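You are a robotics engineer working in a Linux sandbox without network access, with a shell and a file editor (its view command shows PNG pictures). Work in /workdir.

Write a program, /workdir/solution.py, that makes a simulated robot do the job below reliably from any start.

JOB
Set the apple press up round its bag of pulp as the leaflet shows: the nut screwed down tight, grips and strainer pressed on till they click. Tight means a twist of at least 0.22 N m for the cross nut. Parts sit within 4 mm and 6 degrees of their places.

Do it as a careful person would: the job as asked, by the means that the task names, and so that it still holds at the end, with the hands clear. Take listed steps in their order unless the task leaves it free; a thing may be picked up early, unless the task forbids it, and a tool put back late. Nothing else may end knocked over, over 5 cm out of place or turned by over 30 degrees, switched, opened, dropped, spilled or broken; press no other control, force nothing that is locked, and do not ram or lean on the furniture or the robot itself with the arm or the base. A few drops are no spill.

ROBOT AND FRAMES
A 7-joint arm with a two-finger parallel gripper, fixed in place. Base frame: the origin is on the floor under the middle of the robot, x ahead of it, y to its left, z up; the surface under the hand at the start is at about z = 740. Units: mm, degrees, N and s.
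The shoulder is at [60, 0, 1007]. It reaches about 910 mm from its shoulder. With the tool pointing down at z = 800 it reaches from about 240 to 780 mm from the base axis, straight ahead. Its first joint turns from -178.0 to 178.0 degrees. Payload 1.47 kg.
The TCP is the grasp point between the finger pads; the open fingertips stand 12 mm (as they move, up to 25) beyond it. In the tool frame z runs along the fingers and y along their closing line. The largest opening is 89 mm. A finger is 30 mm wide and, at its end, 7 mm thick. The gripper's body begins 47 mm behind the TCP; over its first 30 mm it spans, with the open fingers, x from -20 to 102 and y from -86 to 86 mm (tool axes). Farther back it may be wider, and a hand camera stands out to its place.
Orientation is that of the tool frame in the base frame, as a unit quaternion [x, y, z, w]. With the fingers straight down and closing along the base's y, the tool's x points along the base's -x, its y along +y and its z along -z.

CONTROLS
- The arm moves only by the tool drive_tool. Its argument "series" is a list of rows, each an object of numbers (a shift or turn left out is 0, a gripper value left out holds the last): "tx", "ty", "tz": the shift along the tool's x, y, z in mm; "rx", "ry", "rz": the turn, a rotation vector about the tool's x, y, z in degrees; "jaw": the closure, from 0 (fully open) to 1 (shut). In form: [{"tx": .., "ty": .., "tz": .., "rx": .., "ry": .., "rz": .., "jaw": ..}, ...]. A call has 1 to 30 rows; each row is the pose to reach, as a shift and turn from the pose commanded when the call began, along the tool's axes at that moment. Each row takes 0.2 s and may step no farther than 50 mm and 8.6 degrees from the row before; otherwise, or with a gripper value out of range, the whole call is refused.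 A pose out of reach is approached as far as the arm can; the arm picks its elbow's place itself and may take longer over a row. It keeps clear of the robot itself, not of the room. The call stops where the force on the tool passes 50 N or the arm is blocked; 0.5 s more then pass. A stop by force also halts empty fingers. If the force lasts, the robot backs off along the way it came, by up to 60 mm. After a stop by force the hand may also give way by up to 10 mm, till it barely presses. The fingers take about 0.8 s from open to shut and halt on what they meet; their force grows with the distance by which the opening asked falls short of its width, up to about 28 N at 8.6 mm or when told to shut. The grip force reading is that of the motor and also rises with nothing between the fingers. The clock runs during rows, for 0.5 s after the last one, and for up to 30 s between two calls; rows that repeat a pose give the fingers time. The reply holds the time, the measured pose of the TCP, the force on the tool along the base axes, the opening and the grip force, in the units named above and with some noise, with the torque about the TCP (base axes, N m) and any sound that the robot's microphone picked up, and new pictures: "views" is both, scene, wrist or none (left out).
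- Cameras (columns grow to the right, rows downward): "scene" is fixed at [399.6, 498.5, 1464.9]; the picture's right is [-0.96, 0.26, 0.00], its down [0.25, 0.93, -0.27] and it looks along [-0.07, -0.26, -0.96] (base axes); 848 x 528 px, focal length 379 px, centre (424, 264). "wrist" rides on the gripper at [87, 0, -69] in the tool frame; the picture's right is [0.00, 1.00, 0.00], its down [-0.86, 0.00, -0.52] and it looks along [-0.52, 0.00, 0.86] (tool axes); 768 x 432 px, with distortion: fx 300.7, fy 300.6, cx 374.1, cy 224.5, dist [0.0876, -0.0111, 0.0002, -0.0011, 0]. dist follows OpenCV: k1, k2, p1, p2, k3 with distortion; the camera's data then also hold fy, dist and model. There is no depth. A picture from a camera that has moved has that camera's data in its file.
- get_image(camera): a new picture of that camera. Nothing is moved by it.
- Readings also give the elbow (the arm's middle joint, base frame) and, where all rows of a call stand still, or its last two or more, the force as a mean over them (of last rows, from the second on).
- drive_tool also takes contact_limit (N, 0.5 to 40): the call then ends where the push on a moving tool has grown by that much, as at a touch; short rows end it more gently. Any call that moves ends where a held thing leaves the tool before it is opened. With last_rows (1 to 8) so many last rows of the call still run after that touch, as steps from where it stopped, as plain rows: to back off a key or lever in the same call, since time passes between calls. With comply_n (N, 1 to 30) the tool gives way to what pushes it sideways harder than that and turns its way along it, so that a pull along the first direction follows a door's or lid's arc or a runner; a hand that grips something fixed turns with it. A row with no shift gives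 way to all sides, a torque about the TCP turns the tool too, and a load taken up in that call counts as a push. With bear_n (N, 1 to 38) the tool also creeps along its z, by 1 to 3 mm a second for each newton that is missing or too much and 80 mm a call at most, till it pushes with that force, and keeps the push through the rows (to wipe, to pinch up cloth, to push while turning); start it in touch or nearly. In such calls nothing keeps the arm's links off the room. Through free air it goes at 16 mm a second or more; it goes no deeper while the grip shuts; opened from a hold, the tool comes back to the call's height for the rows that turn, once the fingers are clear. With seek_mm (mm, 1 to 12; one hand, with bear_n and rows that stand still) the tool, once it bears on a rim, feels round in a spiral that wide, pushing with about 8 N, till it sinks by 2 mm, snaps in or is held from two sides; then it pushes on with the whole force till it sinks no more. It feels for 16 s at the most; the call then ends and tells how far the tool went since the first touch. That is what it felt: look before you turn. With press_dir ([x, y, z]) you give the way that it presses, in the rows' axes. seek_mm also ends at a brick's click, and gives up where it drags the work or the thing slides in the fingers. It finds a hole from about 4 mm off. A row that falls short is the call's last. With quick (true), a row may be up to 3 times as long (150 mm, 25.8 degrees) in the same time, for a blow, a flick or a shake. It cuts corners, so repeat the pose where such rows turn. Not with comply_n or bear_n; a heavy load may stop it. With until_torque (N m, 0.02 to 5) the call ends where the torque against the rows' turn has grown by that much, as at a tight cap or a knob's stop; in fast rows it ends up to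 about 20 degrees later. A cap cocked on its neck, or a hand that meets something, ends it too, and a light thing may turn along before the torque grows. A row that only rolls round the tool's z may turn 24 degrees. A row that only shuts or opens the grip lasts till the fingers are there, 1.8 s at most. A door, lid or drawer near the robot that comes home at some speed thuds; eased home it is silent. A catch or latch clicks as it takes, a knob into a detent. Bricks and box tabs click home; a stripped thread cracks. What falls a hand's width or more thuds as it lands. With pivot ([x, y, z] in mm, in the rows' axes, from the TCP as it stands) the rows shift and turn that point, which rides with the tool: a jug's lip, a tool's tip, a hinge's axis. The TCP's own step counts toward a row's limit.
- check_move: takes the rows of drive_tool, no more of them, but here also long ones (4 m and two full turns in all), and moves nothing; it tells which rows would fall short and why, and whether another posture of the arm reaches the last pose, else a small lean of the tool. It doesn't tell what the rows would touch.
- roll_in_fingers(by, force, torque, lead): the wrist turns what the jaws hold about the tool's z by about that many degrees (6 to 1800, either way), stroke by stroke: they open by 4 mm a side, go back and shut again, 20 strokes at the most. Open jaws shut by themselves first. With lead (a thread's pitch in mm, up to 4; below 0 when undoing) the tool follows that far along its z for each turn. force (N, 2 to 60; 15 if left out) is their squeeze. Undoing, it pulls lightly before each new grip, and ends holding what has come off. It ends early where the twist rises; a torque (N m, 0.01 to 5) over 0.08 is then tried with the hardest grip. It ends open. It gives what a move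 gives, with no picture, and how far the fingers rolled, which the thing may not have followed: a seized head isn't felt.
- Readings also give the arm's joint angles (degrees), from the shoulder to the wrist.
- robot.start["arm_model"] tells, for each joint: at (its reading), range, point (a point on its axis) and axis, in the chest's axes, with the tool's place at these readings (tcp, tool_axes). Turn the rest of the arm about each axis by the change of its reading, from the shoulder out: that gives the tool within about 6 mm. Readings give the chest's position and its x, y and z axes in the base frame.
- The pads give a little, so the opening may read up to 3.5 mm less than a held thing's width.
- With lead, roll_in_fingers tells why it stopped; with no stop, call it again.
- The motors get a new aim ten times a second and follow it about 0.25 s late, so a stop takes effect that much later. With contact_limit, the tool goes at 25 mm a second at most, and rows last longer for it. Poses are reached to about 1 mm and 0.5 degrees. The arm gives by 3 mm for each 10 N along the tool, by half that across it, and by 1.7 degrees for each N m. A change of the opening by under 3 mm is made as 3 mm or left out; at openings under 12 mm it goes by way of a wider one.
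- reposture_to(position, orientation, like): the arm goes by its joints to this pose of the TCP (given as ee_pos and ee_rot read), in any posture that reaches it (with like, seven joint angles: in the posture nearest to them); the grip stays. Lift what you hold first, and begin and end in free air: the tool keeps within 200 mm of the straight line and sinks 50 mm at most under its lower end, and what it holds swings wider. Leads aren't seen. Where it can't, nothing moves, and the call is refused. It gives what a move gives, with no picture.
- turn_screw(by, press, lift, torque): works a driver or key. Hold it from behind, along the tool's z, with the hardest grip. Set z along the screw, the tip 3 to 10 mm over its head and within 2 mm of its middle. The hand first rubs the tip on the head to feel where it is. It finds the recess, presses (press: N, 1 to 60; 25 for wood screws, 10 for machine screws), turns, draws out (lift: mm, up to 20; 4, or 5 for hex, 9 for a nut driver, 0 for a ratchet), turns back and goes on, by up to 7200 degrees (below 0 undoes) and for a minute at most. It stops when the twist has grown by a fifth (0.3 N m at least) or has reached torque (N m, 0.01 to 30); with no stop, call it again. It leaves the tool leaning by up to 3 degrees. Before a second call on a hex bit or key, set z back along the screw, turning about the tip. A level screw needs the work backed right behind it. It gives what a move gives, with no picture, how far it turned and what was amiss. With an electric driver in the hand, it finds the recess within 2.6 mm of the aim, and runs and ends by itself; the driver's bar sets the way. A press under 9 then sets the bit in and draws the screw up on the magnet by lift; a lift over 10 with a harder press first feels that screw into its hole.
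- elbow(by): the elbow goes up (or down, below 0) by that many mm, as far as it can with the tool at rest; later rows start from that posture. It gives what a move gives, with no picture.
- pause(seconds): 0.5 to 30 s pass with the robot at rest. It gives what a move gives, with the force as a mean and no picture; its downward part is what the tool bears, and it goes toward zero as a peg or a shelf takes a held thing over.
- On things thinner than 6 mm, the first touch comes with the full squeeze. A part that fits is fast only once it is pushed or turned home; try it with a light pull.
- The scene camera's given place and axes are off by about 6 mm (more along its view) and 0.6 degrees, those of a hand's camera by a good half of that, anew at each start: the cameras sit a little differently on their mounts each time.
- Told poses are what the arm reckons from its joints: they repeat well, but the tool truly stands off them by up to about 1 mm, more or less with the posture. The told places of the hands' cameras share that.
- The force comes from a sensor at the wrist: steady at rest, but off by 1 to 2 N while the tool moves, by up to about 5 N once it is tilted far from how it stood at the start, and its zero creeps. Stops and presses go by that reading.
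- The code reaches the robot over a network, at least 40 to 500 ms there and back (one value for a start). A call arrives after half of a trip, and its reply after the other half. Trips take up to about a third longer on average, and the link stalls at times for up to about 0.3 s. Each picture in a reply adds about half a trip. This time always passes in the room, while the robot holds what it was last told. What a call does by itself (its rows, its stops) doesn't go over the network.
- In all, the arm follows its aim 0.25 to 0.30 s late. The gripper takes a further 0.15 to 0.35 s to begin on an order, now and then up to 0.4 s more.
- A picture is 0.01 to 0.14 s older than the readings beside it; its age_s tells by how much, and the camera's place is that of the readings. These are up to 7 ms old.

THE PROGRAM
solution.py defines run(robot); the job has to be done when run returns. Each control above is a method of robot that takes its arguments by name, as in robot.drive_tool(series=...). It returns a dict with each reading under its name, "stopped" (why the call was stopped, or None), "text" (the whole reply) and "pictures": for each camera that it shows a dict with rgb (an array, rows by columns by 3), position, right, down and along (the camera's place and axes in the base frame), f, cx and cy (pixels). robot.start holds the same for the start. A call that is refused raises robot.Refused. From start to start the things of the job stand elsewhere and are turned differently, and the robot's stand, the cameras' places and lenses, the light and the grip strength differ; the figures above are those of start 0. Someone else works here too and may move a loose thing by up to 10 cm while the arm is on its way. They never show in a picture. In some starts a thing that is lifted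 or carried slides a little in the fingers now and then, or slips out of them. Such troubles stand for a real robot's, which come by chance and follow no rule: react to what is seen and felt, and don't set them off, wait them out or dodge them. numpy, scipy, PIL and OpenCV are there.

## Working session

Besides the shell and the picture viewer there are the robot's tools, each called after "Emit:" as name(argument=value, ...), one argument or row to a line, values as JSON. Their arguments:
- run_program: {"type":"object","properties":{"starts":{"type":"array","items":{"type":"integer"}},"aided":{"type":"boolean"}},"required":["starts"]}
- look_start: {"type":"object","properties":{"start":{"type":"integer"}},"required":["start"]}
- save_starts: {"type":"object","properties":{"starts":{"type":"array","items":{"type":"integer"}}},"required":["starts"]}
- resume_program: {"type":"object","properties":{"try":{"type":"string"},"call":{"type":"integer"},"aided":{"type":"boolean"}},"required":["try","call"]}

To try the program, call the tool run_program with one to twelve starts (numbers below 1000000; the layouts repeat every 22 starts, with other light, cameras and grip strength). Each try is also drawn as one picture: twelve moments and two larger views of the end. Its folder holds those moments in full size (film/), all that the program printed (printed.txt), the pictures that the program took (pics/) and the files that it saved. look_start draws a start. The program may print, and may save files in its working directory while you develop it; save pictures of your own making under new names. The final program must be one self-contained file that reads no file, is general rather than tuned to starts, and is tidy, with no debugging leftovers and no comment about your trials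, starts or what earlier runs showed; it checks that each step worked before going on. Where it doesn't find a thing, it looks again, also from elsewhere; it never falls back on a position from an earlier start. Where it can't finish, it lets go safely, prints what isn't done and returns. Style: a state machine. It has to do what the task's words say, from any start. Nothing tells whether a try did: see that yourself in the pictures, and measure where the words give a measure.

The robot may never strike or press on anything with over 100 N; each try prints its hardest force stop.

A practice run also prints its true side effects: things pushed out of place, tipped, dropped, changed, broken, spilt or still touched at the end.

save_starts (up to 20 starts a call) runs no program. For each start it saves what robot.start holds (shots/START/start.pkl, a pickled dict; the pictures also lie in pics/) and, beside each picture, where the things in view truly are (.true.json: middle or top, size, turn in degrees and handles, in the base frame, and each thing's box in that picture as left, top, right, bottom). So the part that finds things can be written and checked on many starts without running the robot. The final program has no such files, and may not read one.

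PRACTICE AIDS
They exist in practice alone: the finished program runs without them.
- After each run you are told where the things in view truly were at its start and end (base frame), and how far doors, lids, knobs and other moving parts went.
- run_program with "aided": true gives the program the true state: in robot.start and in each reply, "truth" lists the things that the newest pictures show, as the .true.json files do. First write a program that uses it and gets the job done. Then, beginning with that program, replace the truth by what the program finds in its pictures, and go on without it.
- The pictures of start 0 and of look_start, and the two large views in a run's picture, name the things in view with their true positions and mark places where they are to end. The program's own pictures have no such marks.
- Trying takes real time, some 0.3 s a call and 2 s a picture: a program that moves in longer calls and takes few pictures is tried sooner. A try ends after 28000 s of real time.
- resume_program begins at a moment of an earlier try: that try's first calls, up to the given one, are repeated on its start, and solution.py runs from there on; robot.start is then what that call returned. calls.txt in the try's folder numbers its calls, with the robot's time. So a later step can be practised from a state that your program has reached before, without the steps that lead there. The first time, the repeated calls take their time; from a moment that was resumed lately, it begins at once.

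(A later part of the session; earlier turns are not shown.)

```bash
cd /workdir; cat src/c_pictures.py src/d_finding.py
```

```text
# ---------------------------------------------------------------- pictures

# Each colour is a stretch of (log red/green, log blue/green), taken from the bench's own, and a spread.
HUES = [(BENCH, (0.0, 0.0), (0.02, 0.02), 0.04), (WOOD, (0.33, -0.16), (0.47, -0.34), 0.065),
        (RED, (0.75, 0.12), (1.9, 0.0), 0.12), (GREEN, (-0.32, -0.26), (-0.75, -0.48), 0.08),
        (YELLOW, (0.22, -0.58), (0.5, -1.6), 0.11), (BLUE, (0.02, 0.42), (-0.55, 0.75), 0.08),
        (WHITE, (0.12, 0.21), (0.19, 0.07), 0.045), (CLOTH, (0.23, -0.03), (0.255, -0.09), 0.025)]
FINGERS_IN_VIEW = (0.0, 38.0, 104.0)


class Camera:
    """What is learnt of a camera: how it truly sits against its told pose, and how the bench looks in it."""

    def __init__(self):
        self.mount = np.eye(4)
        self.bench = np.array([-0.15, -0.17, 4.95])

    def colours(self, rgb):
        """Each pixel's colour class."""
        logs = np.log(cv2.GaussianBlur(rgb, (0, 0), 0.7) + 8)
        tone = np.dstack([logs[..., 0] - logs[..., 1], logs[..., 2] - logs[..., 1], logs[..., 1]])
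        red, blue = tone[..., 0], tone[..., 1]
        greenish = (np.abs(red + blue + 0.34) < 0.13) & (np.abs(red - blue) < 0.25) & (tone[..., 2] > 4.0)
        if greenish.mean() > 0.06:
            self.bench = np.median(tone[greenish], axis=0)
        tone -= self.bench.astype(np.float32)
        misfits = []
        for _, one, other, spread in HUES:
            span, off = np.float32(np.subtract(other, one)), tone[..., :2] - np.float32(one)
            misfits.append(length(off - np.clip(off @ span / (span @ span), 0, 1)[..., None] * span) / spread)
        colours = np.array([hue[0] for hue in HUES], np.uint8)[np.argmin(misfits, axis=0)]
        colours[(colours == WHITE) & (tone[..., 2] < -0.2)] = DARK
        colours[(rgb[..., 0] > 245) & (tone[..., 1] < -0.1) & (colours != YELLOW)] = WOOD
        return colours


class Picture:
    def __init__(self, data, camera):
        self.rgb = np.asarray(data["rgb"], np.float32)
        self.camera, self.fingers = camera, []
        self.colours = camera.colours(self.rgb)
        self.told = shift(*data["position"])
        self.told[:3, :3] = Rotation.from_matrix(np.c_[data["right"], data["down"], data["along"]]).as_matrix()
        self.focal = np.array([data["f"], data.get("fy", data["f"])])
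        self.centre = np.array([data["cx"], data["cy"]])
        self.lens = np.array(data.get("dist", np.zeros(5)), float)
        self.size = np.array(self.rgb.shape[1::-1])
        self.masks = {}

    @property
    def pose(self):
        return self.told @ self.camera.mount

    def mask(self, colours):
        """1 where the picture has one of the colours; steel may look white or dark."""
        key = frozenset(colours) | ({WHITE, DARK} if STEEL in colours else set())
        if key not in self.masks:
            self.masks[key] = cv2.GaussianBlur(np.isin(self.colours, list(key)).astype(np.float32), (0, 0), 0.7)
        return self.masks[key]

    def project(self, points):
        """Where points of the base frame show; far outside the picture for those that can't."""
        local = apply(inverse(self.pose), points)
        depth = np.maximum(local[..., 2], 1.0)
        x, y = local[..., 0] / depth, local[..., 1] / depth
        k1, k2, p1, p2, k3 = self.lens
        r2 = np.minimum(x * x + y * y, 4.0)
        grow, near = 1 + r2 * (k1 + r2 * (k2 + r2 * k3)), r2 < 4.0
        bent = np.stack([x * grow + near * (2 * p1 * x * y + p2 * (r2 + 2 * x * x)),
                         y * grow + near * (p1 * (r2 + 2 * y * y) + 2 * p2 * x * y)], -1)
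        return np.where(local[..., 2:] > 1.0, bent * self.focal + self.centre, -1e4)

    def holds(self, pixels, margin=2):
        return ((pixels >= margin) & (pixels <= self.size - 1 - margin)).all(-1)

    def on_level(self, pixels, z):
        """The points at height z that show at these pixels."""
        matrix = np.array([[self.focal[0], 0, self.centre[0]], [0, self.focal[1], self.centre[1]], [0, 0, 1]])
        flat = cv2.undistortPoints(np.asarray(pixels, float).reshape(-1, 1, 2), matrix, self.lens)
        rays, eye = level(flat.reshape(-1, 2), 1) @ self.pose[:3, :3].T, self.pose[:3, 3]
        return eye + rays * ((z - eye[2]) / np.minimum(rays[:, 2], -1e-3))[:, None]

    def uncovered(self, things):
        """1 where none of the things, each (shape, pose), nor the fingers cover the picture."""
        free = np.ones(self.rgb.shape[:2], np.uint8)
        for shape, pose in [*things, *self.fingers]:
            for corners, _ in shape.solids:
                pixels = self.project(apply(pose, corners))
                pixels = pixels[self.holds(pixels, -900)]
                if len(pixels) > 2:
                    cv2.fillConvexPoly(free, cv2.convexHull(pixels.round().astype(np.int32)), 0)
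        return cv2.erode(free, np.ones((5, 5), np.uint8)).astype(np.float32)


def sample(image, pixels):
    """The image's values at a two-dimensional array of pixel places."""
    return cv2.remap(image, np.ascontiguousarray(pixels, np.float32), None, cv2.INTER_LINEAR)


class Edges:
    """The edges of a shape that a picture can show past other things, each (shape, pose)."""

    def __init__(self, picture, shape, pose, others=()):
        self.picture, eye = picture, picture.pose[:3, 3]
        local_eye = apply(inverse(pose), eye)
        facing = np.einsum("nkj,nj->nk", shape.normals, unit(local_eye - shape.points))
        outline = (facing.min(1) <= 0) & (facing.max(1) > 0)
        index = np.flatnonzero(outline | shape.sharp & (facing.min(1) > 0.2))
        index = index[picture.holds(picture.project(apply(pose, shape.points[index])), 4)]
        outward = np.cross(shape.tangents[index], shape.points[index] - local_eye)
        outward = unit(outward * np.sign((outward * shape.normals[index].sum(1)).sum(1) + 1e-9)[:, None])
        beside = outline[index] * 2.5 * length(shape.points[index] - local_eye) / picture.focal[0]
        lifted = shape.points[index] + 0.3 * unit(shape.normals[index].sum(1)) + outward * beside[:, None]
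        share, behind = np.full(len(index), np.inf), np.full(len(index), BENCH)
        for screen, place in [(shape, pose), *picture.fingers, *others]:
            back = inverse(place)
            origin, targets = apply(back, eye), apply(back @ pose, lifted)
            near = length(np.cross(unit(targets - origin), screen.middle - origin)) < screen.radius
            near = np.flatnonzero(near & (share >= 1))
            if len(near):
                met, colour = screen.first_hit(origin, targets[near])
                nearer = met < share[near]
                share[near[nearer]], behind[near[nearer]] = met[nearer], colour[nearer]
        seen = share >= 1
        index = index[seen]
        self.points, self.colours = shape.points[index], shape.colours[index]
        self.pixels = picture.project(apply(pose, self.points))
        along = unit(picture.project(apply(pose, self.points + 0.5 * shape.tangents[index])) - self.pixels)
        self.normals = along[:, ::-1] * [1, -1]
        moved = picture.project(apply(pose, self.points + 0.5 * outward[seen])) - self.pixels
        self.normals[(self.normals * moved).sum(1) < 0] *= -1
        self.outline = outline[index]
        self.standing_out = self.outline & np.isin(self.colours, shape.palette) & ~np.isin(behind[seen], shape.palette)
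        self.palette = shape.palette

    def profiles(self, image, offsets):
        """The image along each normal, smoothed a little along the edge."""
        line = self.pixels[:, None] + self.normals[:, None] * offsets[None, :, None]
        side = (self.normals[:, ::-1] * [1, -1])[:, None]
        return sum(sample(image, line + k * side) for k in (-1, 0, 1)) / 3

    def by_colour(self, reach):
        """How far along each normal the shape's colours end, and where that is found."""
        offsets = np.arange(-reach - 2.0, reach + 2.01)
        values = self.profiles(self.picture.mask(self.palette), offsets)
        off, found = best_peaks(values[:, :-2] - values[:, 2:], offsets[1:-1], reach, 0.3)
        return off, found & self.standing_out

    def by_contrast(self, reach):
        """How far along each normal the picture has an edge, and where one is found."""
        offsets = np.arange(-reach - 1.0, reach + 1.01, 0.5)
        values = self.profiles(self.picture.rgb, offsets)
        return best_peaks(length(values[:, 3:] - values[:, :-3]), (offsets[3:] + offsets[:-3]) / 2, reach, 12.0)

    def outline_marks(self):
        """Per outline point: 1 if the shape's colour is inside it and not outside, else less."""
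        if not self.standing_out.any():
            return np.zeros(0)
        inside, outside = self.profiles(self.picture.mask(self.palette), np.array([-2.0, 2.5]))[self.standing_out].T
        return inside * (1 - outside)


def best_peaks(strength, offsets, reach, floor):
    """Per row, the offset of the peak that is strongest for its distance, and whether there is one."""
    middle = strength[:, 1:-1]
    peak = (middle >= strength[:, :-2]) & (middle > strength[:, 2:]) & (middle > floor)
    merit = peak * np.sqrt(np.abs(middle)) * np.exp(-(offsets[1:-1] / reach) ** 2)
    k, rows = merit.argmax(1) + 1, np.arange(len(strength))
    before, at, after = strength[rows, k - 1], strength[rows, k], strength[rows, k + 1]
    fine = 0.5 * (after - before) / np.maximum(2 * at - before - after, 1e-6)
    return offsets[k] + np.clip(fine, -0.5, 0.5) * (offsets[1] - offsets[0]), peak.any(1)


COARSE = ((Edges.by_colour, 12), (Edges.by_colour, 7), (Edges.by_colour, 4))
WIDE = ((Edges.by_contrast, 6), (Edges.by_contrast, 4))
FINE = ((Edges.by_contrast, 3), (Edges.by_contrast, 2), (Edges.by_contrast, 1.5))


def sight_fingers(pictures, tool, opening):
    """Shifts the camera's mount till the open fingers, dark in all the pictures, show where they are.
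    The tool's pose is that of the last picture."""
    picture, grey = pictures[-1], np.median([picture.rgb.mean(2) for picture in pictures], axis=0).astype(np.float32)
    rows = np.array([np.r_[point + [0, opening / 2, 0], outward] for a, b, outward in FINGER_OUTLINE
                     for point in np.linspace(a, b, 3 + int(length(np.subtract(a, b)) / 1.5))])
    rows = np.r_[rows, rows * [1, -1, 1, 1, -1, 1]]
    points, outward = apply(tool, rows[:, :3]), rows[:, 3:] @ tool[:3, :3].T
    for step, count in ((1.0, 8), (0.4, 4), (0.1, 5), (0.03, 4)):
        steps = step * np.arange(-count, count + 1)
        shifts = box(steps, steps, 2 * steps)
        moved, across = points - (shifts @ picture.pose[:3, :3].T)[:, None], max(step, 0.4) * outward
        contrast = sample(grey, picture.project(moved + across)) - sample(grey, picture.project(moved - across))
        picture.camera.mount = picture.camera.mount @ shift(*shifts[np.sqrt(np.maximum(contrast, 0) + 2).sum(1).argmax()])


def fit(things, pictures, spread, frame, rounds, others=(), camera=None):
    """The rigid motion that lays the things' edges on those in the pictures.  It is sought in the given frame,
    with the spreads as its likely size.  With a camera, the turn of its mount about the fingers is fitted too."""
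    spread = np.r_[spread, (0.3, 0.3, 0.3) if camera else ()]
    free, x = np.flatnonzero(spread), np.zeros(len(spread))
    mount = camera.mount if camera else None

    def motion(values):
        if camera:
            camera.mount = mount @ about(FINGERS_IN_VIEW, turn(*values[6:]))
        return frame @ nudge(values) @ inverse(frame)

    def misses(values):
        moved = motion(values)
        return np.concatenate([((picture.project(apply(moved, points)) - targets) * normals).sum(1)
                               for picture, points, targets, normals in pairs])

    for search, reach in rounds:
        pairs, moved = [], motion(x)
        placed = [(shape, moved @ pose) for shape, pose in things]
        for picture, (k, (shape, pose)) in itertools.product(pictures, enumerate(things)):
            edges = Edges(picture, *placed[k], [*placed[:k], *placed[k + 1:], *others])
            if len(edges.points):
                off, found = search(edges, reach)
                targets = edges.pixels + edges.normals * off[:, None]
                pairs.append((picture, apply(pose, edges.points[found]), targets[found], edges.normals[found]))
        if sum(len(pair[1]) for pair in pairs) < 10:
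            break
        miss = misses(x)
        slopes = np.array([(misses(x + 0.01 * np.eye(len(x))[k]) - miss) / 0.01 for k in free]).T
        step, prior = np.zeros(len(free)), 1 / spread[free] ** 2
        for scale in (0.6, 0.4, 0.3, 0.25, 0.25):
            weight = 0.3 / (1 + ((miss + slopes @ step) / (scale * reach)) ** 2)
            step = -np.linalg.solve(slopes.T @ (slopes * weight[:, None]) + np.diag(prior),
                                    slopes.T @ (weight * miss) + prior * x[free])
        x[free] += step
    return motion(x)


def centre_of(shape, pose):
    return apply(pose, shape.middle)


def refine(shape, pose, pictures, spread, rounds, others=()):
    """The pose fitted to the pictures; the spreads are along and about the base's axes."""
    return fit([(shape, pose)], pictures, spread, shift(*centre_of(shape, pose)), rounds, others) @ pose


def best_of(shape, pose, motions, costs, picture, others):
    """The pose after that one of many small motions which lays most of the shape's edges on contrasts, for its cost."""
    edges, poses = Edges(picture, shape, pose, others), np.array(motions) @ pose
    if not len(edges.points):
        return pose
    pixels, smooth = picture.project(np.array([apply(one, edges.points) for one in poses])), cv2.GaussianBlur(picture.rgb, (0, 0), 0.6)
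    contrast = length(sample(smooth, pixels + 1.2 * edges.normals) - sample(smooth, pixels - 1.2 * edges.normals))
    return poses[(np.sqrt(np.minimum(contrast / 30, 1)).mean(1) - costs).argmax()]


def likeness(shape, pose, pictures, others=()):
    """The share of the shape's outline that the pictures' colours bear out."""
    marks = np.concatenate([Edges(picture, shape, pose, others).outline_marks() for picture in pictures])
    return marks.sum() / (len(marks) + 4)


def support(shape, pose, pictures, others=()):
    """The share of the shape's visible edges that lie on an edge in the pictures."""
    total = count = 0
    for picture in pictures:
        edges = Edges(picture, shape, pose, others)
        if len(edges.points):
            off, found = edges.by_contrast(2)
            total, count = total + (found * np.exp(-(off / 1.2) ** 2)).sum(), count + len(off)
    return total / (count + 4)


# ---------------------------------------------------------------- finding things

ON_BENCH = np.array([8.0, 8.0, 0.5, 0.3, 0.3, 8.0])
NEARLY = np.array([2.0, 2.0, 0.5, 0.3, 0.3, 2.0])
IN_HAND = np.array([2.0, 0.5, 2.0, 1.0, 2.0, 1.2])
SLIGHTLY = np.array([1.5, 1.5, 0.0, 0.0, 0.0, 0.7])
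LOOSE = np.array([3.0, 3.0, 2.0, 3.0, 3.0, 4.0])
STOCK = {"green half": 1, "red half": 1, "rack": 1, "half plate": 2, "block": 6, "thrust plate": 1, "dish": 1,
         "nut": 1, "pin": 2, "strainer": 1, "grip": 2}
SHINY = ("nut", "strainer", "dish")  # These take on the colours round them.


class TopView:
    """Pictures laid over each other as seen from above, in a window of a frame on the bench."""
    CELL = 3.0

    def __init__(self, pictures, frame, low, high, known=()):
        self.pictures, self.frame, self.layers = pictures, frame, {}
        self.grid = np.dstack(np.meshgrid(*[np.arange(a, b, self.CELL) for a, b in zip(low, high)]))
        self.free = [picture.uncovered(known) for picture in pictures]
        bench, seen = self.views(BENCH, 0.0)
        self.bare = 2 * (bench * seen).max(0) - seen.max(0)

    def views(self, colour, z):
        """For each picture: where the level z shows this colour, and where it shows at all."""
        points = apply(self.frame, np.dstack([self.grid, np.full(self.grid.shape[:2], z)]))
        places = [picture.project(points) for picture in self.pictures]
        return (np.array([sample(picture.mask([colour]), at) for picture, at in zip(self.pictures, places)]),
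                np.array([sample(free, at) for free, at in zip(self.free, places)]))

    def share(self, colour, z):
        """How well the pictures agree on a colour at a level."""
        if (colour, z) not in self.layers:
            shown, seen = self.views(colour, z)
            self.layers[colour, z] = (shown * seen).sum(0) / (seen.sum(0) + 0.2)
        return self.layers[colour, z]

    def largest_patch(self, cells, narrowest):
        """The places of the largest patch of these cells, without its narrow parts."""
        size = int(narrowest / self.CELL)
        cells = cv2.morphologyEx(cells.astype(np.uint8), cv2.MORPH_OPEN, np.ones((size, size), np.uint8))
        count, labels, stats, _ = cv2.connectedComponentsWithStats(cells)
        return self.grid[labels == (1 + stats[1:, cv2.CC_STAT_AREA].argmax() if count > 1 else -1)]

    def stencils(self, shape, rest):
        """Pairs of a layer and the stencil that a shape in this resting pose would fill in it."""
        count = int(shape.radius / self.CELL) + 6
        side = np.arange(-count, count + 1) * self.CELL
        floor = level(np.dstack(np.meshgrid(side, side)).reshape(-1, 2), 0)
        share, colours = shape.first_hit(apply(inverse(rest), 8000 * UP), apply(inverse(rest), floor))
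        heights = np.where(share < 1, 8000 * (1 - share), -1).reshape(len(side), -1)
        colours, covered = colours.reshape(heights.shape), heights > 0
        bands = np.floor((heights.max() - heights) / max(7, heights.max() / 8))
        groups = [covered & (colours == colour) & (bands == band) for colour in shape.palette for band in range(9)]
        groups = [group for group in groups if group.sum() > 0.025 * covered.sum()]
        total = sum(np.sqrt(group.sum()) for group in groups)
        pairs = [(self.share(colours[group][0], round(heights[group].mean())), group / np.sqrt(group.sum()) / total)
                 for group in groups]
        away = cv2.distanceTransform((~covered).astype(np.uint8), cv2.DIST_L2, 3) * self.CELL
        rim = (away > 3) & (away < 13)
        return pairs + [(self.bare, 0.25 * (rim / rim.sum() - covered / covered.sum()))]

    def guesses(self, shape, rest, count):
        """The likeliest poses of a shape that rests so, best first."""
        pairs = self.stencils(shape, rest)
        size = len(pairs[0][1])
        yaws = np.arange(0, 360, np.clip(np.degrees(6 / shape.radius), 4, 12))
        scores = np.zeros((len(yaws), *self.bare.shape), np.float32)
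        for score, yaw in zip(scores, yaws):
            spin = cv2.getRotationMatrix2D((size // 2, size // 2), -yaw, 1)
            for layer, stencil in pairs:
                score += cv2.filter2D(layer, -1, cv2.warpAffine(stencil.astype(np.float32), spin, (size, size)),
                                      borderType=cv2.BORDER_CONSTANT)
        poses, top = [], scores.max()
        while len(poses) < count and scores.max() > max(0.6 * top, 0.4):
            k, row, column = np.unravel_index(scores.argmax(), scores.shape)
            poses.append(self.frame @ shift(*self.grid[row, column]) @ turn(z=yaws[k]) @ rest)
            near = length(self.grid - self.grid[row, column]) < max(16, 0.5 * shape.radius)
            scores[:, near] *= (np.abs(wrap(2 * (yaws - yaws[k]))) > 60)[:, None]
        return poses


def nearest(pictures, point, count=4):
    """The pictures that show a point best."""
    def cost(picture):
        pixel = picture.project(point)
        return length(picture.pose[:3, 3] - point) + 0.4 * length(pixel - picture.centre) + 1e3 * ~picture.holds(pixel)
    return sorted(pictures, key=cost)[:count]


def overlap(thing, other):
    """Whether two things reach well into each other."""
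    if thing.kind in RACK_SEATS and getattr(other, "kind", None) == "rack":
        return False
    for (shape, pose), (body, place) in ((thing, other), (other, thing)):
        cores = [0.5 * (corners + corners.mean(0)) for corners, _ in shape.solids]
        if (body.distance(apply(inverse(place) @ pose, np.vstack(cores))) < -2.5).mean() > 0.06:
            return True
    return False


def in_view(thing, picture, others):
    """Whether a picture has most of a thing in it, unhidden."""
    corners = apply(thing.pose, 0.8 * thing.shape.corners + 0.2 * thing.shape.middle)
    seen, eye = picture.holds(picture.project(corners), 10), picture.pose[:3, 3]
    for shape, pose in [*picture.fingers, *others]:
        seen &= shape.first_hit(apply(inverse(pose), eye), apply(inverse(pose), corners))[0] >= 1
    return seen.mean() > 0.6


def rate(thing, pictures, others):
    """How well the pictures' colours and edges bear a thing out, from 0 to 1."""
    edges = support(*thing, pictures, others)
    return max(np.sqrt(likeness(*thing, pictures, others) * edges), 0.9 * edges if thing.kind in SHINY else edges - 0.2)


def in_fingers(shape, guess, pads, picture, rounds, others):
    """The pose of a held part, fitted from a guess.  A pin sways on its short head, and its shaft shows faintly."""
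    pose = fit([(shape, guess)], [picture], IN_HAND, pads, rounds, others) @ guess
    if shape is SHAPES["pin"]:
        angles = box(np.arange(-8, 8.1, 0.4), np.arange(-6, 6.1, 0.5), (0,))
        axes = np.array([np.cross(pads[:3, 1], pose[:3, 2]), pads[:3, 1], pose[:3, 2]])
        sways = [about(pose[:3, 3] + 98 * pose[:3, 2], turn(*angle @ axes)) for angle in angles]
        pose = best_of(shape, pose, sways, (angles ** 2).sum(1) / 2500, picture, others)
        pose = fit([(shape, pose)], [picture], (1, 0.5, 1, 1, 1.5, 0.3), pads, FINE[1:], others) @ pose
    return pose


def best_fit(kind, guess, pictures, others, spread=ON_BENCH):
    """A rating and a thing: the guess, or the guess turned end for end, fitted to the pictures."""
    centre = centre_of(SHAPES[kind], guess)
    pictures, rated = nearest(pictures, centre), []
    flips = (0, 180) if kind in ("grip", "strainer", "nut") and abs(guess[2, 2]) < 0.7 else (0,)
    for flip, first in itertools.product(flips, (COARSE, WIDE) if kind in SHINY else (COARSE,)):
        pose = about(centre, turn(z=flip)) @ guess
        thing = Thing(kind, refine(SHAPES[kind], pose, pictures, spread, first + FINE, others))
        rated.append((rate(thing, pictures, others), thing))
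    return max(rated, key=lambda pair: pair[0])


class Site:
    """What is known of the bench: the press, what stands round it, and where the parts are."""
    LIKELY = 0.42

    def __init__(self, press, pictures, shoulder):
        self.press, self.spindle, self.loose, self.fitted = press, Thing("spindle", press.pose), [], []
        self.fixtures = [(FEET, press.pose)]
        view = TopView(pictures, press.pose, (-700, -850), (700, 850), self.assembly)
        bench = view.largest_patch(view.bare > 0.5, 15)
        if len(bench) < 5000:
            raise Trouble("the bench isn't in view")
        self.low, self.high = np.percentile(bench, [0.2, 99.8], axis=0)
        inside = ((view.grid > self.low) & (view.grid < self.high)).all(-1)
        hidden = view.largest_patch(inside & (view.bare < -0.5), 130)
        if len(hidden):
            foot = hidden[ConvexHull(hidden).vertices]
            leaflet = np.r_[level(foot, 0), level(foot + [140, 0], 270)]
            self.fixtures.append((Shape([(leaflet, WHITE)], step=12), press.pose))
        (front, right), (back, left) = self.low, self.high
        walls = [box((back, back + 300), (-900, 900), (0, 900)), box((-900, 900), (left, left + 300), (0, 900)),
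                 box((front, back), (right - 400, right - 130), (0, 300))]
        self.bounds = [(Shape([(wall, WHITE)], step=100), press.pose) for wall in walls]
        self.bounds.append((Shape([(lathe((75, -400), (75, 60)), WHITE)], step=20), shift(*shoulder)))

    @property
    def bench_z(self):
        return self.press.pose[2, 3]

    @property
    def assembly(self):
        return [self.press, self.spindle, *self.fitted]

    def things(self, *but):
        return [thing for thing in [*self.assembly, *self.loose, *self.fixtures] if not any(thing is b for b in but)]

    def on_press(self, part):
        """Whether a part lies on the press or in the dish's guide rather than free on the bench."""
        x, y, z = apply(inverse(self.press.pose), part.centre)
        return np.hypot(x, y) < 160 and z > 60 or part.kind == "dish" and np.hypot(x - DISH_X, y) < 15

    def settled(self, part):
        """The pose in which a part that was let go over the bench comes to rest; its own if it is on something else."""
        if self.on_press(part) or any(thing.kind == "rack" and gap(part, thing) < 1 for thing in self.loose):
            return part.pose
        rest = resting(part.shape, -part.pose[2, :3])
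        spin = part.pose[:3, :3] @ rest[:3, :3].T
        return shift(*part.centre[:2], self.bench_z) @ turn(z=bearing(spin[:2, 0] + [spin[1, 1], -spin[0, 1]])) @ rest

    def refresh(self, things, picture, drift):
        """Measures anew those of these things that a picture shows well: a part may shift as the next goes on."""
        for thing in [thing for thing in things if thing is not self.press]:
            others, before = [(shape, drift @ pose) for shape, pose in self.things(thing)], drift @ thing.pose
            pose, least = before, max(0.4, support(thing.shape, before, [picture], others) - 0.02)
            if thing.kind == "nut":
                angles = np.arange(-30, 30.1, 0.5)
                pose = best_of(thing.shape, pose, [about(pose[:3, 3], turn(z=a)) for a in angles], np.abs(angles) / 600, picture, others)
            pose = refine(thing.shape, pose, [picture], SLIGHTLY, WIDE[1:] + FINE, others)
            if len(Edges(picture, thing.shape, pose, others).points) > 30 and support(thing.shape, pose, [picture], others) > least:
                thing.pose = inverse(drift) @ pose
            for grip in [part for part in self.fitted if part.kind == "grip" and thing.kind == "nut"]:
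                grip.pose = thing.pose @ grip.seat

    def find_again(self, part, picture):
        """Measures a part on the bench anew, where it was or, if it has been moved, near by.  Gives its rating."""
        others = self.things(part)
        rated = [best_fit(part.kind, part.pose, [picture], others)]
        rest = resting(part.shape, -part.pose[2, :3])
        if rated[0][0] < 0.65 and part.kind not in RACK_SEATS:
            middle = apply(inverse(self.press.pose), part.centre)[:2]
            view = TopView([picture], self.press.pose, middle - 200, middle + 200, others)
            for guess in view.guesses(part.shape, rest, 2):
                rating, thing = best_fit(part.kind, guess, [picture], others)
                rated.append((rating - 0.1 - any(overlap(thing, other) for other in others), thing))
        rating, seen = max(rated, key=lambda pair: pair[0])
        part.pose = seen.pose
        return rating

    def missing(self, kind):
        return STOCK[kind] - sum(thing.kind == kind for thing in self.loose + self.fitted)

    def review(self, pictures, around):
        """Forgets the loose things near a point that the pictures should show and don't.  True if there are any."""
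        gone = []
        for thing in self.loose:
            others = self.things(thing)
            clear = [picture for picture in pictures if length(thing.centre - around) < 220 and in_view(thing, picture, others)]
            if clear and thing.kind != "rack" and best_fit(thing.kind, thing.pose, clear, others, NEARLY)[0] < 0.6 * self.LIKELY:
                gone.append(thing)
        self.loose = [thing for thing in self.loose if thing not in gone]
        return bool(gone)

    def search(self, kinds, pictures, around=None, every_side=False):
        """Looks in the pictures for missing things of these kinds, all over the bench or around a point."""
        low, high = self.low, self.high
        if around is not None:
            middle = apply(inverse(self.press.pose), around)[:2]
            low, high = np.maximum(low, middle - 240), np.minimum(high, middle + 240)
        for kind in kinds:
            if not self.missing(kind) or (high - low).min() < 30:
                continue
            view = TopView(pictures, self.press.pose, low, high, self.things())
            rests = RESTS[kind] if every_side else RESTS[kind][:USUAL_SIDES.get(kind, 1)]
            guesses = [pose for rest in rests for pose in view.guesses(SHAPES[kind], rest, 2 * self.missing(kind) + 2)]
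            guesses += [rack.pose @ shift(x, 0, RACK_SEATS[kind]) for rack in self.loose for x in RACK_HOLES
                        if rack.kind == "rack" and kind in RACK_SEATS]
            self.adopt(kind, guesses, pictures, ON_BENCH)

    def adopt(self, kind, guesses, pictures, spread):
        """Takes those guesses of missing things that the pictures bear out best."""
        known = self.things()
        rated = sorted((best_fit(kind, pose, pictures, known, spread) for pose in guesses), key=lambda pair: -pair[0])
        for rating, thing in rated:
            if rating > self.LIKELY and self.missing(kind) and not any(overlap(thing, other) for other in self.things()):
                self.loose.append(thing)
```

```bash
cd /workdir; cat src/e_arm.py src/g_steps.py
```

```text
# ---------------------------------------------------------------- the arm

def tool_down(heading, pitch=0.0):
    """The fingers down, the hand camera looking toward the heading; a pitch lifts the camera over them."""
    return turn(z=heading) @ turn(y=pitch + 180)


CAMERA_AT, CAMERA_VIEW = np.array([87.0, 0.0, -69.0]), np.array([-0.5175, 0.0, 0.8557])


def viewpoint(target, heading, pitch, distance):
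    """The tool pose from which the hand camera looks at the target."""
    return shift(*target) @ tool_down(heading, pitch) @ shift(*-(CAMERA_AT + distance * CAMERA_VIEW))


class Kinematics:
    """The arm's joints, kept to the posture with the elbow up in the plane of the reach."""
    MOVING = [0, 1, 3, 4, 5, 6]
    MAST = np.array([-110.0, 160.0])

    def __init__(self, start):
        model, chest = start["arm_model"], shift(*start["chest position"])
        chest[:3, :3] = np.transpose(start["chest axes"])
        self.at, self.range = np.array(model["at"]), np.array(model["range"])
        self.points = apply(chest, model["point"])
        self.axes = unit(np.array(model["axis"]) @ chest[:3, :3].T)
        tool = shift(*model["tcp"])
        tool[:3, :3] = Rotation.from_matrix(np.transpose(model["tool_axes"])).as_matrix()
        self.tool, self.shoulder = chest @ tool, self.points[1]
        self.crosses = [np.cross(np.eye(3), axis) for axis in self.axes]

    def forward(self, joints):
        """For rows of joint angles: the tool's poses and the joints' points and axes."""
        angles = np.radians(np.atleast_2d(joints) - self.at)
        R, p = np.tile(np.eye(3), (len(angles), 1, 1)), np.zeros((len(angles), 3))
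        points, axes = [], []
        for angle, point, axis, K in zip(angles.T, self.points, self.axes, self.crosses):
            points.append(R @ point + p)
            axes.append(R @ axis)
            R = R @ (np.eye(3) + np.sin(angle)[:, None, None] * K + (1 - np.cos(angle))[:, None, None] * (K @ K))
            p = points[-1] - R @ point
        poses = np.tile(np.eye(4), (len(angles), 1, 1))
        poses[:, :3, :3], poses[:, :3, 3] = R, p
        return poses @ self.tool, np.stack(points, 1), np.stack(axes, 1)

    def solve(self, poses):
        """Joint angles for tool poses, and which of the poses the arm reaches with ease."""
        poses = np.reshape(poses, (-1, 4, 4))
        wrists = poses[:, :3, 3] - 247 * poses[:, :3, 2] - self.shoulder
        joints = np.tile([0.0, 15.0, 0.0, 85.0, 0.0, 75.0, 0.0], (len(poses), 1))
        joints[:, 0] = bearing(wrists.T)
        joints[:, 6] = joints[:, 0] + 270 - bearing(poses[:, :3, 1].T)
        for _ in range(22):
            reached, points, axes = self.forward(joints)
            twist = Rotation.from_matrix(poses[:, :3, :3] @ reached[:, :3, :3].transpose(0, 2, 1)).as_rotvec()
            error = np.c_[poses[:, :3, 3] - reached[:, :3, 3], 300 * twist]
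            slopes = np.concatenate([np.cross(axes, reached[:, None, :3, 3] - points), 300 * axes], 2)[:, self.MOVING]
            normal = slopes @ slopes.transpose(0, 2, 1) + 30 * np.eye(6)
            step = np.degrees(np.linalg.solve(normal, slopes @ error[:, :, None])[:, :, 0])
            joints[:, self.MOVING] += step / np.maximum(1, np.abs(step).max(1, keepdims=True) / 20)
            joints[:, 3] = np.maximum(joints[:, 3], 22)
        joints[:, [0, 4, 6]] = wrap(joints[:, [0, 4, 6]])
        inside = ((joints > self.range[:, 0] + 4) & (joints < self.range[:, 1] - 4)).all(1)
        inside &= length(np.linspace(points[:, 3, :2], points[:, 5, :2], 7) - self.MAST).min(0) > 120
        return joints, inside & (length(error) < 0.5) & (joints[:, 3] > 26) & (joints[:, 5] > -40)

    def strain(self, joints):
        """A cost that grows toward the joints' ends, a stretched arm and a straight wrist."""
        room = np.minimum(joints - self.range[:, 0], self.range[:, 1] - joints).min(-1)
        return (np.clip(1 - room / 30, 0, 1) + np.clip((40 - joints[..., 3]) / 18, 0, 1)
                + np.clip((35 - joints[..., 5]) / 20, 0, 1.5) + np.abs(joints[..., 6]) / 400)

    def links(self, joints):
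        """Balls that hold the arm from its elbow to its wrist: their centres and radii."""
        _, points, axes = self.forward(joints)
        elbow, wrist, last = points[0, 3], points[0, 5], points[0, 6]
        forearm = [wrist - axes[0, 4] * back for back in (0, 55, 110, 165, 220, 280)]
        return np.array([elbow, *forearm, last - 70 * axes[0, 6], (wrist + last) / 2]), \
            np.array([85, 62, 58, 55, 55, 60, 70, 42, 50])


class Arm:
    """Drives the tool to poses of the base frame and keeps the latest readings."""
    ROW_KEYS = ("tx", "ty", "tz", "rx", "ry", "rz")

    def __init__(self, robot):
        self.robot, self.kinematics, self.camera = robot, Kinematics(robot.start), Camera()
        self.heard = ""
        self.note(robot.start)
        self.aim = self.pose
        self.camera_at = inverse(self.pose) @ Picture(robot.start["pictures"]["wrist"], self.camera).told

    def note(self, reply):
        self.stopped = reply.get("stopped") or ("out of reach" if "out of reach" in reply.get("text", "") else None)
        self.heard += str(reply.get("heard", ""))
        self.pose = shift(*reply["ee_pos"])
        self.pose[:3, :3] = Rotation.from_quat(reply["ee_rot"]).as_matrix()
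        self.joints = np.array(reply["joint angles"], float)
        self.force, self.torque = np.array(reply["wrist_force"]), np.array(reply["torque"])
        self.opening = reply["width"]

    def drive(self, poses, opening=None, **options):
        """Goes through the poses, one a row.  True if it got to the last."""
        for first in range(0, len(poses), 30):
            part = poses[first:first + 30]
            rows = [dict(zip(self.ROW_KEYS, map(float, as_vector(inverse(self.aim) @ pose)))) for pose in part]
            if opening is not None:
                rows[0]["jaw"] = float(np.clip(1 - opening / MAX_OPENING, 0, 1))
            self.note(self.robot.drive_tool(series=rows, **options))
            if self.stopped:
                self.aim = nearest_on([self.aim, *part], self.pose[:3, 3]) if "row's line" in self.stopped else self.pose
                return False
            self.aim = part[-1]
        return True

    def line(self, goal, step=30.0, start=None):
        """Rows from the commanded pose, or another start, straight to the goal."""
        start = self.aim if start is None else start
        change = as_vector(inverse(start) @ goal)
        count = int(np.ceil(max(length(change[:3]) / step, length(change[3:]) / 6, 1)))
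        return [blend(start, goal, k / count) for k in range(1, count + 1)]

    def move(self, goal, step=30.0, **options):
        return self.drive(self.line(goal, step), **options)

    def settle(self, goal, within=0.4):
        """A move in free air that is repeated till the measured pose is at the goal."""
        self.drive(self.line(goal, 15) + [goal])
        for _ in range(2):
            miss = as_vector(inverse(goal) @ self.pose)
            if self.stopped or length(miss[:3]) < within and length(miss[3:]) < within:
                break
            self.aim = blend(self.aim, self.pose, 0.8)
            self.drive(self.line(goal) + [goal])

    def bear(self, poses, force, **options):
        """Goes through the poses while pressing straight down with a force."""
        if len(poses):
            self.drive(poses, bear_n=force, press_dir=(-self.aim[2, :3]).tolist(), **options)
            self.aim = self.pose

    def set_opening(self, opening):
        self.drive([self.aim], opening)

    def rest(self, seconds=0.5):
        self.note(self.robot.pause(seconds=seconds))

    def reposture(self, goal, joints):
        """Goes to a pose by the joints.  False if the robot finds no way."""
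        try:
            self.note(self.robot.reposture_to(position=goal[:3, 3].tolist(), like=[float(j) for j in joints],
                                              orientation=Rotation.from_matrix(goal[:3, :3]).as_quat().tolist()))
        except self.robot.Refused:
            return False
        self.aim = self.pose
        return True

    def swing(self, goal):
        """Goes to a pose high over the bench, in legs, and ends with the elbow up."""
        (first, last), _ = self.kinematics.solve([self.aim, goal])
        first[6] = self.joints[6] + wrap(first[6] - self.joints[6])
        legs = np.linspace(first, last, 2 + int(abs(last[0] - first[0]) / 75))
        for begin, end in zip(legs, legs[1:]):
            way = list(self.kinematics.forward(np.linspace(begin, end, 2 + int(np.abs(end - begin).sum() / 7)))[0])
            if not self.reposture(way[-1], end):
                if self.move(way[0]) and self.drive(way):
                    self.reposture(way[-1], end)
            self.check_way()

    def ascent(self, pose, height, is_clear):
        """Poses that rise from a pose to a height, drawn in or out where the reach asks for it and the way is clear."""
        inward = (self.kinematics.shoulder - pose[:3, 3]) * [1, 1, 0]
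        rise = max(height - pose[2, 3], 0)
        rises, pulls = np.r_[np.linspace(0, rise, 2 + int(rise / 45)), rise], np.arange(-240, 401, 20)
        grid = np.array([[shift(*unit(inward) * pull + UP * z) @ pose for pull in pulls] for z in rises])
        joints, reached = self.kinematics.solve(grid)
        cost = np.abs(pulls) + 1e4 * ~reached.reshape(len(rises), -1)
        cost += 1e3 * (joints[:, 3].reshape(cost.shape) < np.minimum(26 + rises / 12, 45)[:, None])
        cost[-1] += 1e3 * (joints[-len(pulls):, 1] < -26)
        way = [pose]
        for poses, order in zip(grid[1:], np.argsort(cost[1:])):
            way.append(next(poses[k] for k in order if pulls[k] == 0
                            or all(is_clear(blend(way[-1], poses[k], share)) for share in (1, 0.7, 0.4))))
        return way

    def follow(self, poses, opening=None):
        """Goes through poses in free air."""
        rows, last = [], self.aim
        for pose in poses:
            if np.abs(pose - last).max() > 0.01:
                rows += self.line(pose, 48, start=last)
            last = pose
        self.drive(rows + [last], opening)
        self.check_way()

    def check_way(self):
        if self.stopped:
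            raise Trouble("it left the fingers" if "left the tool" in self.stopped else "the arm was stopped on its way")

    def travel(self, goal, height, is_clear, opening=None):
        """Goes up to a height, over and down to the goal."""
        if self.aim[2, 3] < height - 10:
            self.follow(self.ascent(self.aim, height, is_clear))
        way = self.ascent(goal, height, is_clear)[::-1]
        self.swing(way[0])
        self.follow(way, opening)

    def look(self):
        """A picture of the hand camera, placed by the reading of the TCP, which the moves go by."""
        reply = self.robot.drive_tool(series=[{"tz": 0.0}], views="wrist")
        self.note(reply)
        picture = Picture(reply["pictures"]["wrist"], self.camera)
        self.pose[:3, :3] = (picture.told @ inverse(self.camera_at))[:3, :3]
        picture.told = self.pose @ self.camera_at
        picture.fingers = [(finger_shape(self.opening), self.pose)]
        return picture


# ---------------------------------------------------------------- the leaflet's steps

class Step:
    """A part's place in the press's frame, the ways to it as shifts from that place, and the turns that it may
    have there.  Its bearers, each a thing's number in the assembly and a point of it, are what it has to meet;
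    its gate, given likewise, is what it has to get past on the way.  A part that has to be fastened stands
    proud of its place till it is.  From less than the slack over its goal, it can only slide home."""

    def __init__(self, kind, place, ways, bearers, turns=(0,), proud=0.0, gate=(), slack=2.5):
        self.kind, self.place, self.ways, self.turns, self.proud = kind, place, ways, turns, proud
        self.bearers, self.gate, self.slack = bearers, gate, slack

    def frame(self, assembly, bearers=()):
        """The press's frame, moved as the bearers are off their seats."""
        if self.kind == "grip":
            return assembly[NUT].pose
        press, bearers = assembly[PRESS].pose, bearers or self.bearers
        meant = np.array([point for _, point in bearers], float)
        found = np.array([apply(inverse(press) @ assembly[k].pose @ inverse(assembly[k].seat), point) for k, point in bearers])
        yaw = wrap(bearing(found[-1] - found[0]) - bearing(meant[-1] - meant[0])) * (length((meant[-1] - meant[0])[:2]) > 10)
        return press @ shift(*found.mean(0)) @ turn(z=yaw) @ shift(*-meant.mean(0))

    def concerned(self, assembly):
        """The things of the assembly that the part has to meet or get past."""
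        return [assembly[k] for k in sorted({k for k, _ in [*self.bearers, *self.gate]})]

    def routes(self, frame):
        return [[frame @ shift(*offset) @ self.place @ turn(z=angle) for offset in [*way, (0, 0, self.proud)]]
                for way in self.ways for angle in self.turns]

    def seats(self, frame):
        """The poses that a part may have in its place, or nearly in it."""
        turns = range(0, 180, 10) if self.kind == "nut" else (0,)
        return [frame @ shift(z=z) @ self.place @ turn(z=angle) for z in (0, 5, 11) for angle in turns]

    def seat_of(self, part, frame):
        """The place, with that of its turns that is nearest to the part's."""
        yaw = bearing((inverse(frame @ self.place) @ part.pose)[:2, 0])
        return self.place @ turn(z=yaw if self.turns is ANY_TURN else min(self.turns, key=lambda angle: abs(wrap(yaw - angle))))

    def has(self, part, frame, fastened):
        """Whether a part is in its place.  One that is fastened there can only be off by the error of the measure."""
        over, within = (0.0, 5.0) if fastened else (self.proud, 3.5)
        offset, middle = inverse(frame @ self.seat_of(part, frame)) @ part.pose, part.shape.middle
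        miss = apply(offset, middle) - middle
        if self.kind == "block" and offset[2, 3] + CRIB * abs(offset[2, 0]) + 11 * abs(offset[2, 1]) > 2.4:
            return False
        return length(miss - UP * np.clip(miss[2], 0, over)) < within and length(as_vector(offset)[3:]) < 5


def from_above(height):
    return [[(0, 0, height)]]


def block_step(layer, side):
    """A block lies in the notches of the two battens or blocks under it."""
    frame, under = turn(z=90 * layer) @ shift(0, CRIB * side, 178 + 16 * layer), HALF_PLATES + 2 * layer
    return Step("block", frame, from_above(18), [(under + k, apply(frame, (x, 0, 0))) for k, x in enumerate((CRIB, -CRIB))], END_FOR_END)


def half_plate_step(side):
    """A half plate goes down between the spindle and the basket's rib; the second one lies true to the first."""
    gate = [(SPINDLE, BAG_Z * UP), (BASKET + (side < 0), (72 * side, 0, BAG_Z))]
    bearers = gate if side > 0 else [(HALF_PLATES, (0, -CRIB, BAG_Z)), gate[0], (HALF_PLATES, (0, CRIB, BAG_Z))]
    return Step("half plate", shift(z=BAG_Z) @ turn(z=90 - 90 * side), [[(10 * side, 0, 33), (0, 0, 33)]], bearers, gate=gate)


ANY_TURN, END_FOR_END = range(0, 360, 15), (0, 180)
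PRESS, SPINDLE, BASKET, HALF_PLATES, NUT = 0, 1, 2, 6, 15
THRUST_Z, NUT_Z = 234.0, 260.0
BY_TRAY, BY_SPINDLE = [(PRESS, TRAY_Z * UP)], [(SPINDLE, SPINDLE_Z * UP)]
LEAFLET = [
    *[Step(kind, shift(z=TRAY_Z) @ turn(z=90 - 90 * side), [[(6 * side, 0, 92), (6 * side, 0, 3.5), (0, 0, 3.5)]], BY_TRAY)
      for kind, side in (("green half", 1), ("red half", -1))],
    *[Step("pin", shift(0, PIN_Y * side, 77.5), from_above(89),
           [(k, (0, PIN_Y * side, BAG_Z)) for k in (PRESS, BASKET, BASKET + 1, BASKET + 1)], ANY_TURN, slack=8) for side in (1, -1)],
    *[half_plate_step(side) for side in (1, -1)],
    *[block_step(layer, side) for layer in range(3) for side in (1, -1)],
    Step("thrust plate", shift(z=THRUST_Z), from_above(SPINDLE_Z - THRUST_Z + 10), BY_SPINDLE, ANY_TURN),
    Step("nut", shift(z=NUT_Z), from_above(SPINDLE_Z - NUT_Z + 10), BY_SPINDLE, ANY_TURN, 11.5),
    *[Step("grip", shift(PEG_X * side, 0, 19.2), from_above(30), [(NUT, None)], ANY_TURN, 1.3, slack=14) for side in (1, -1)],
    Step("dish", shift(DISH_X), [[(x, y, 9), (0, 0, 9)] for x, y in ((-58, 0), (-14, 62), (-14, -62))], BY_TRAY, END_FOR_END, slack=4),
    Step("strainer", shift(OUTLET_X, 0, 58), from_above(26), BY_TRAY, ANY_TURN, 1.0),
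]
```

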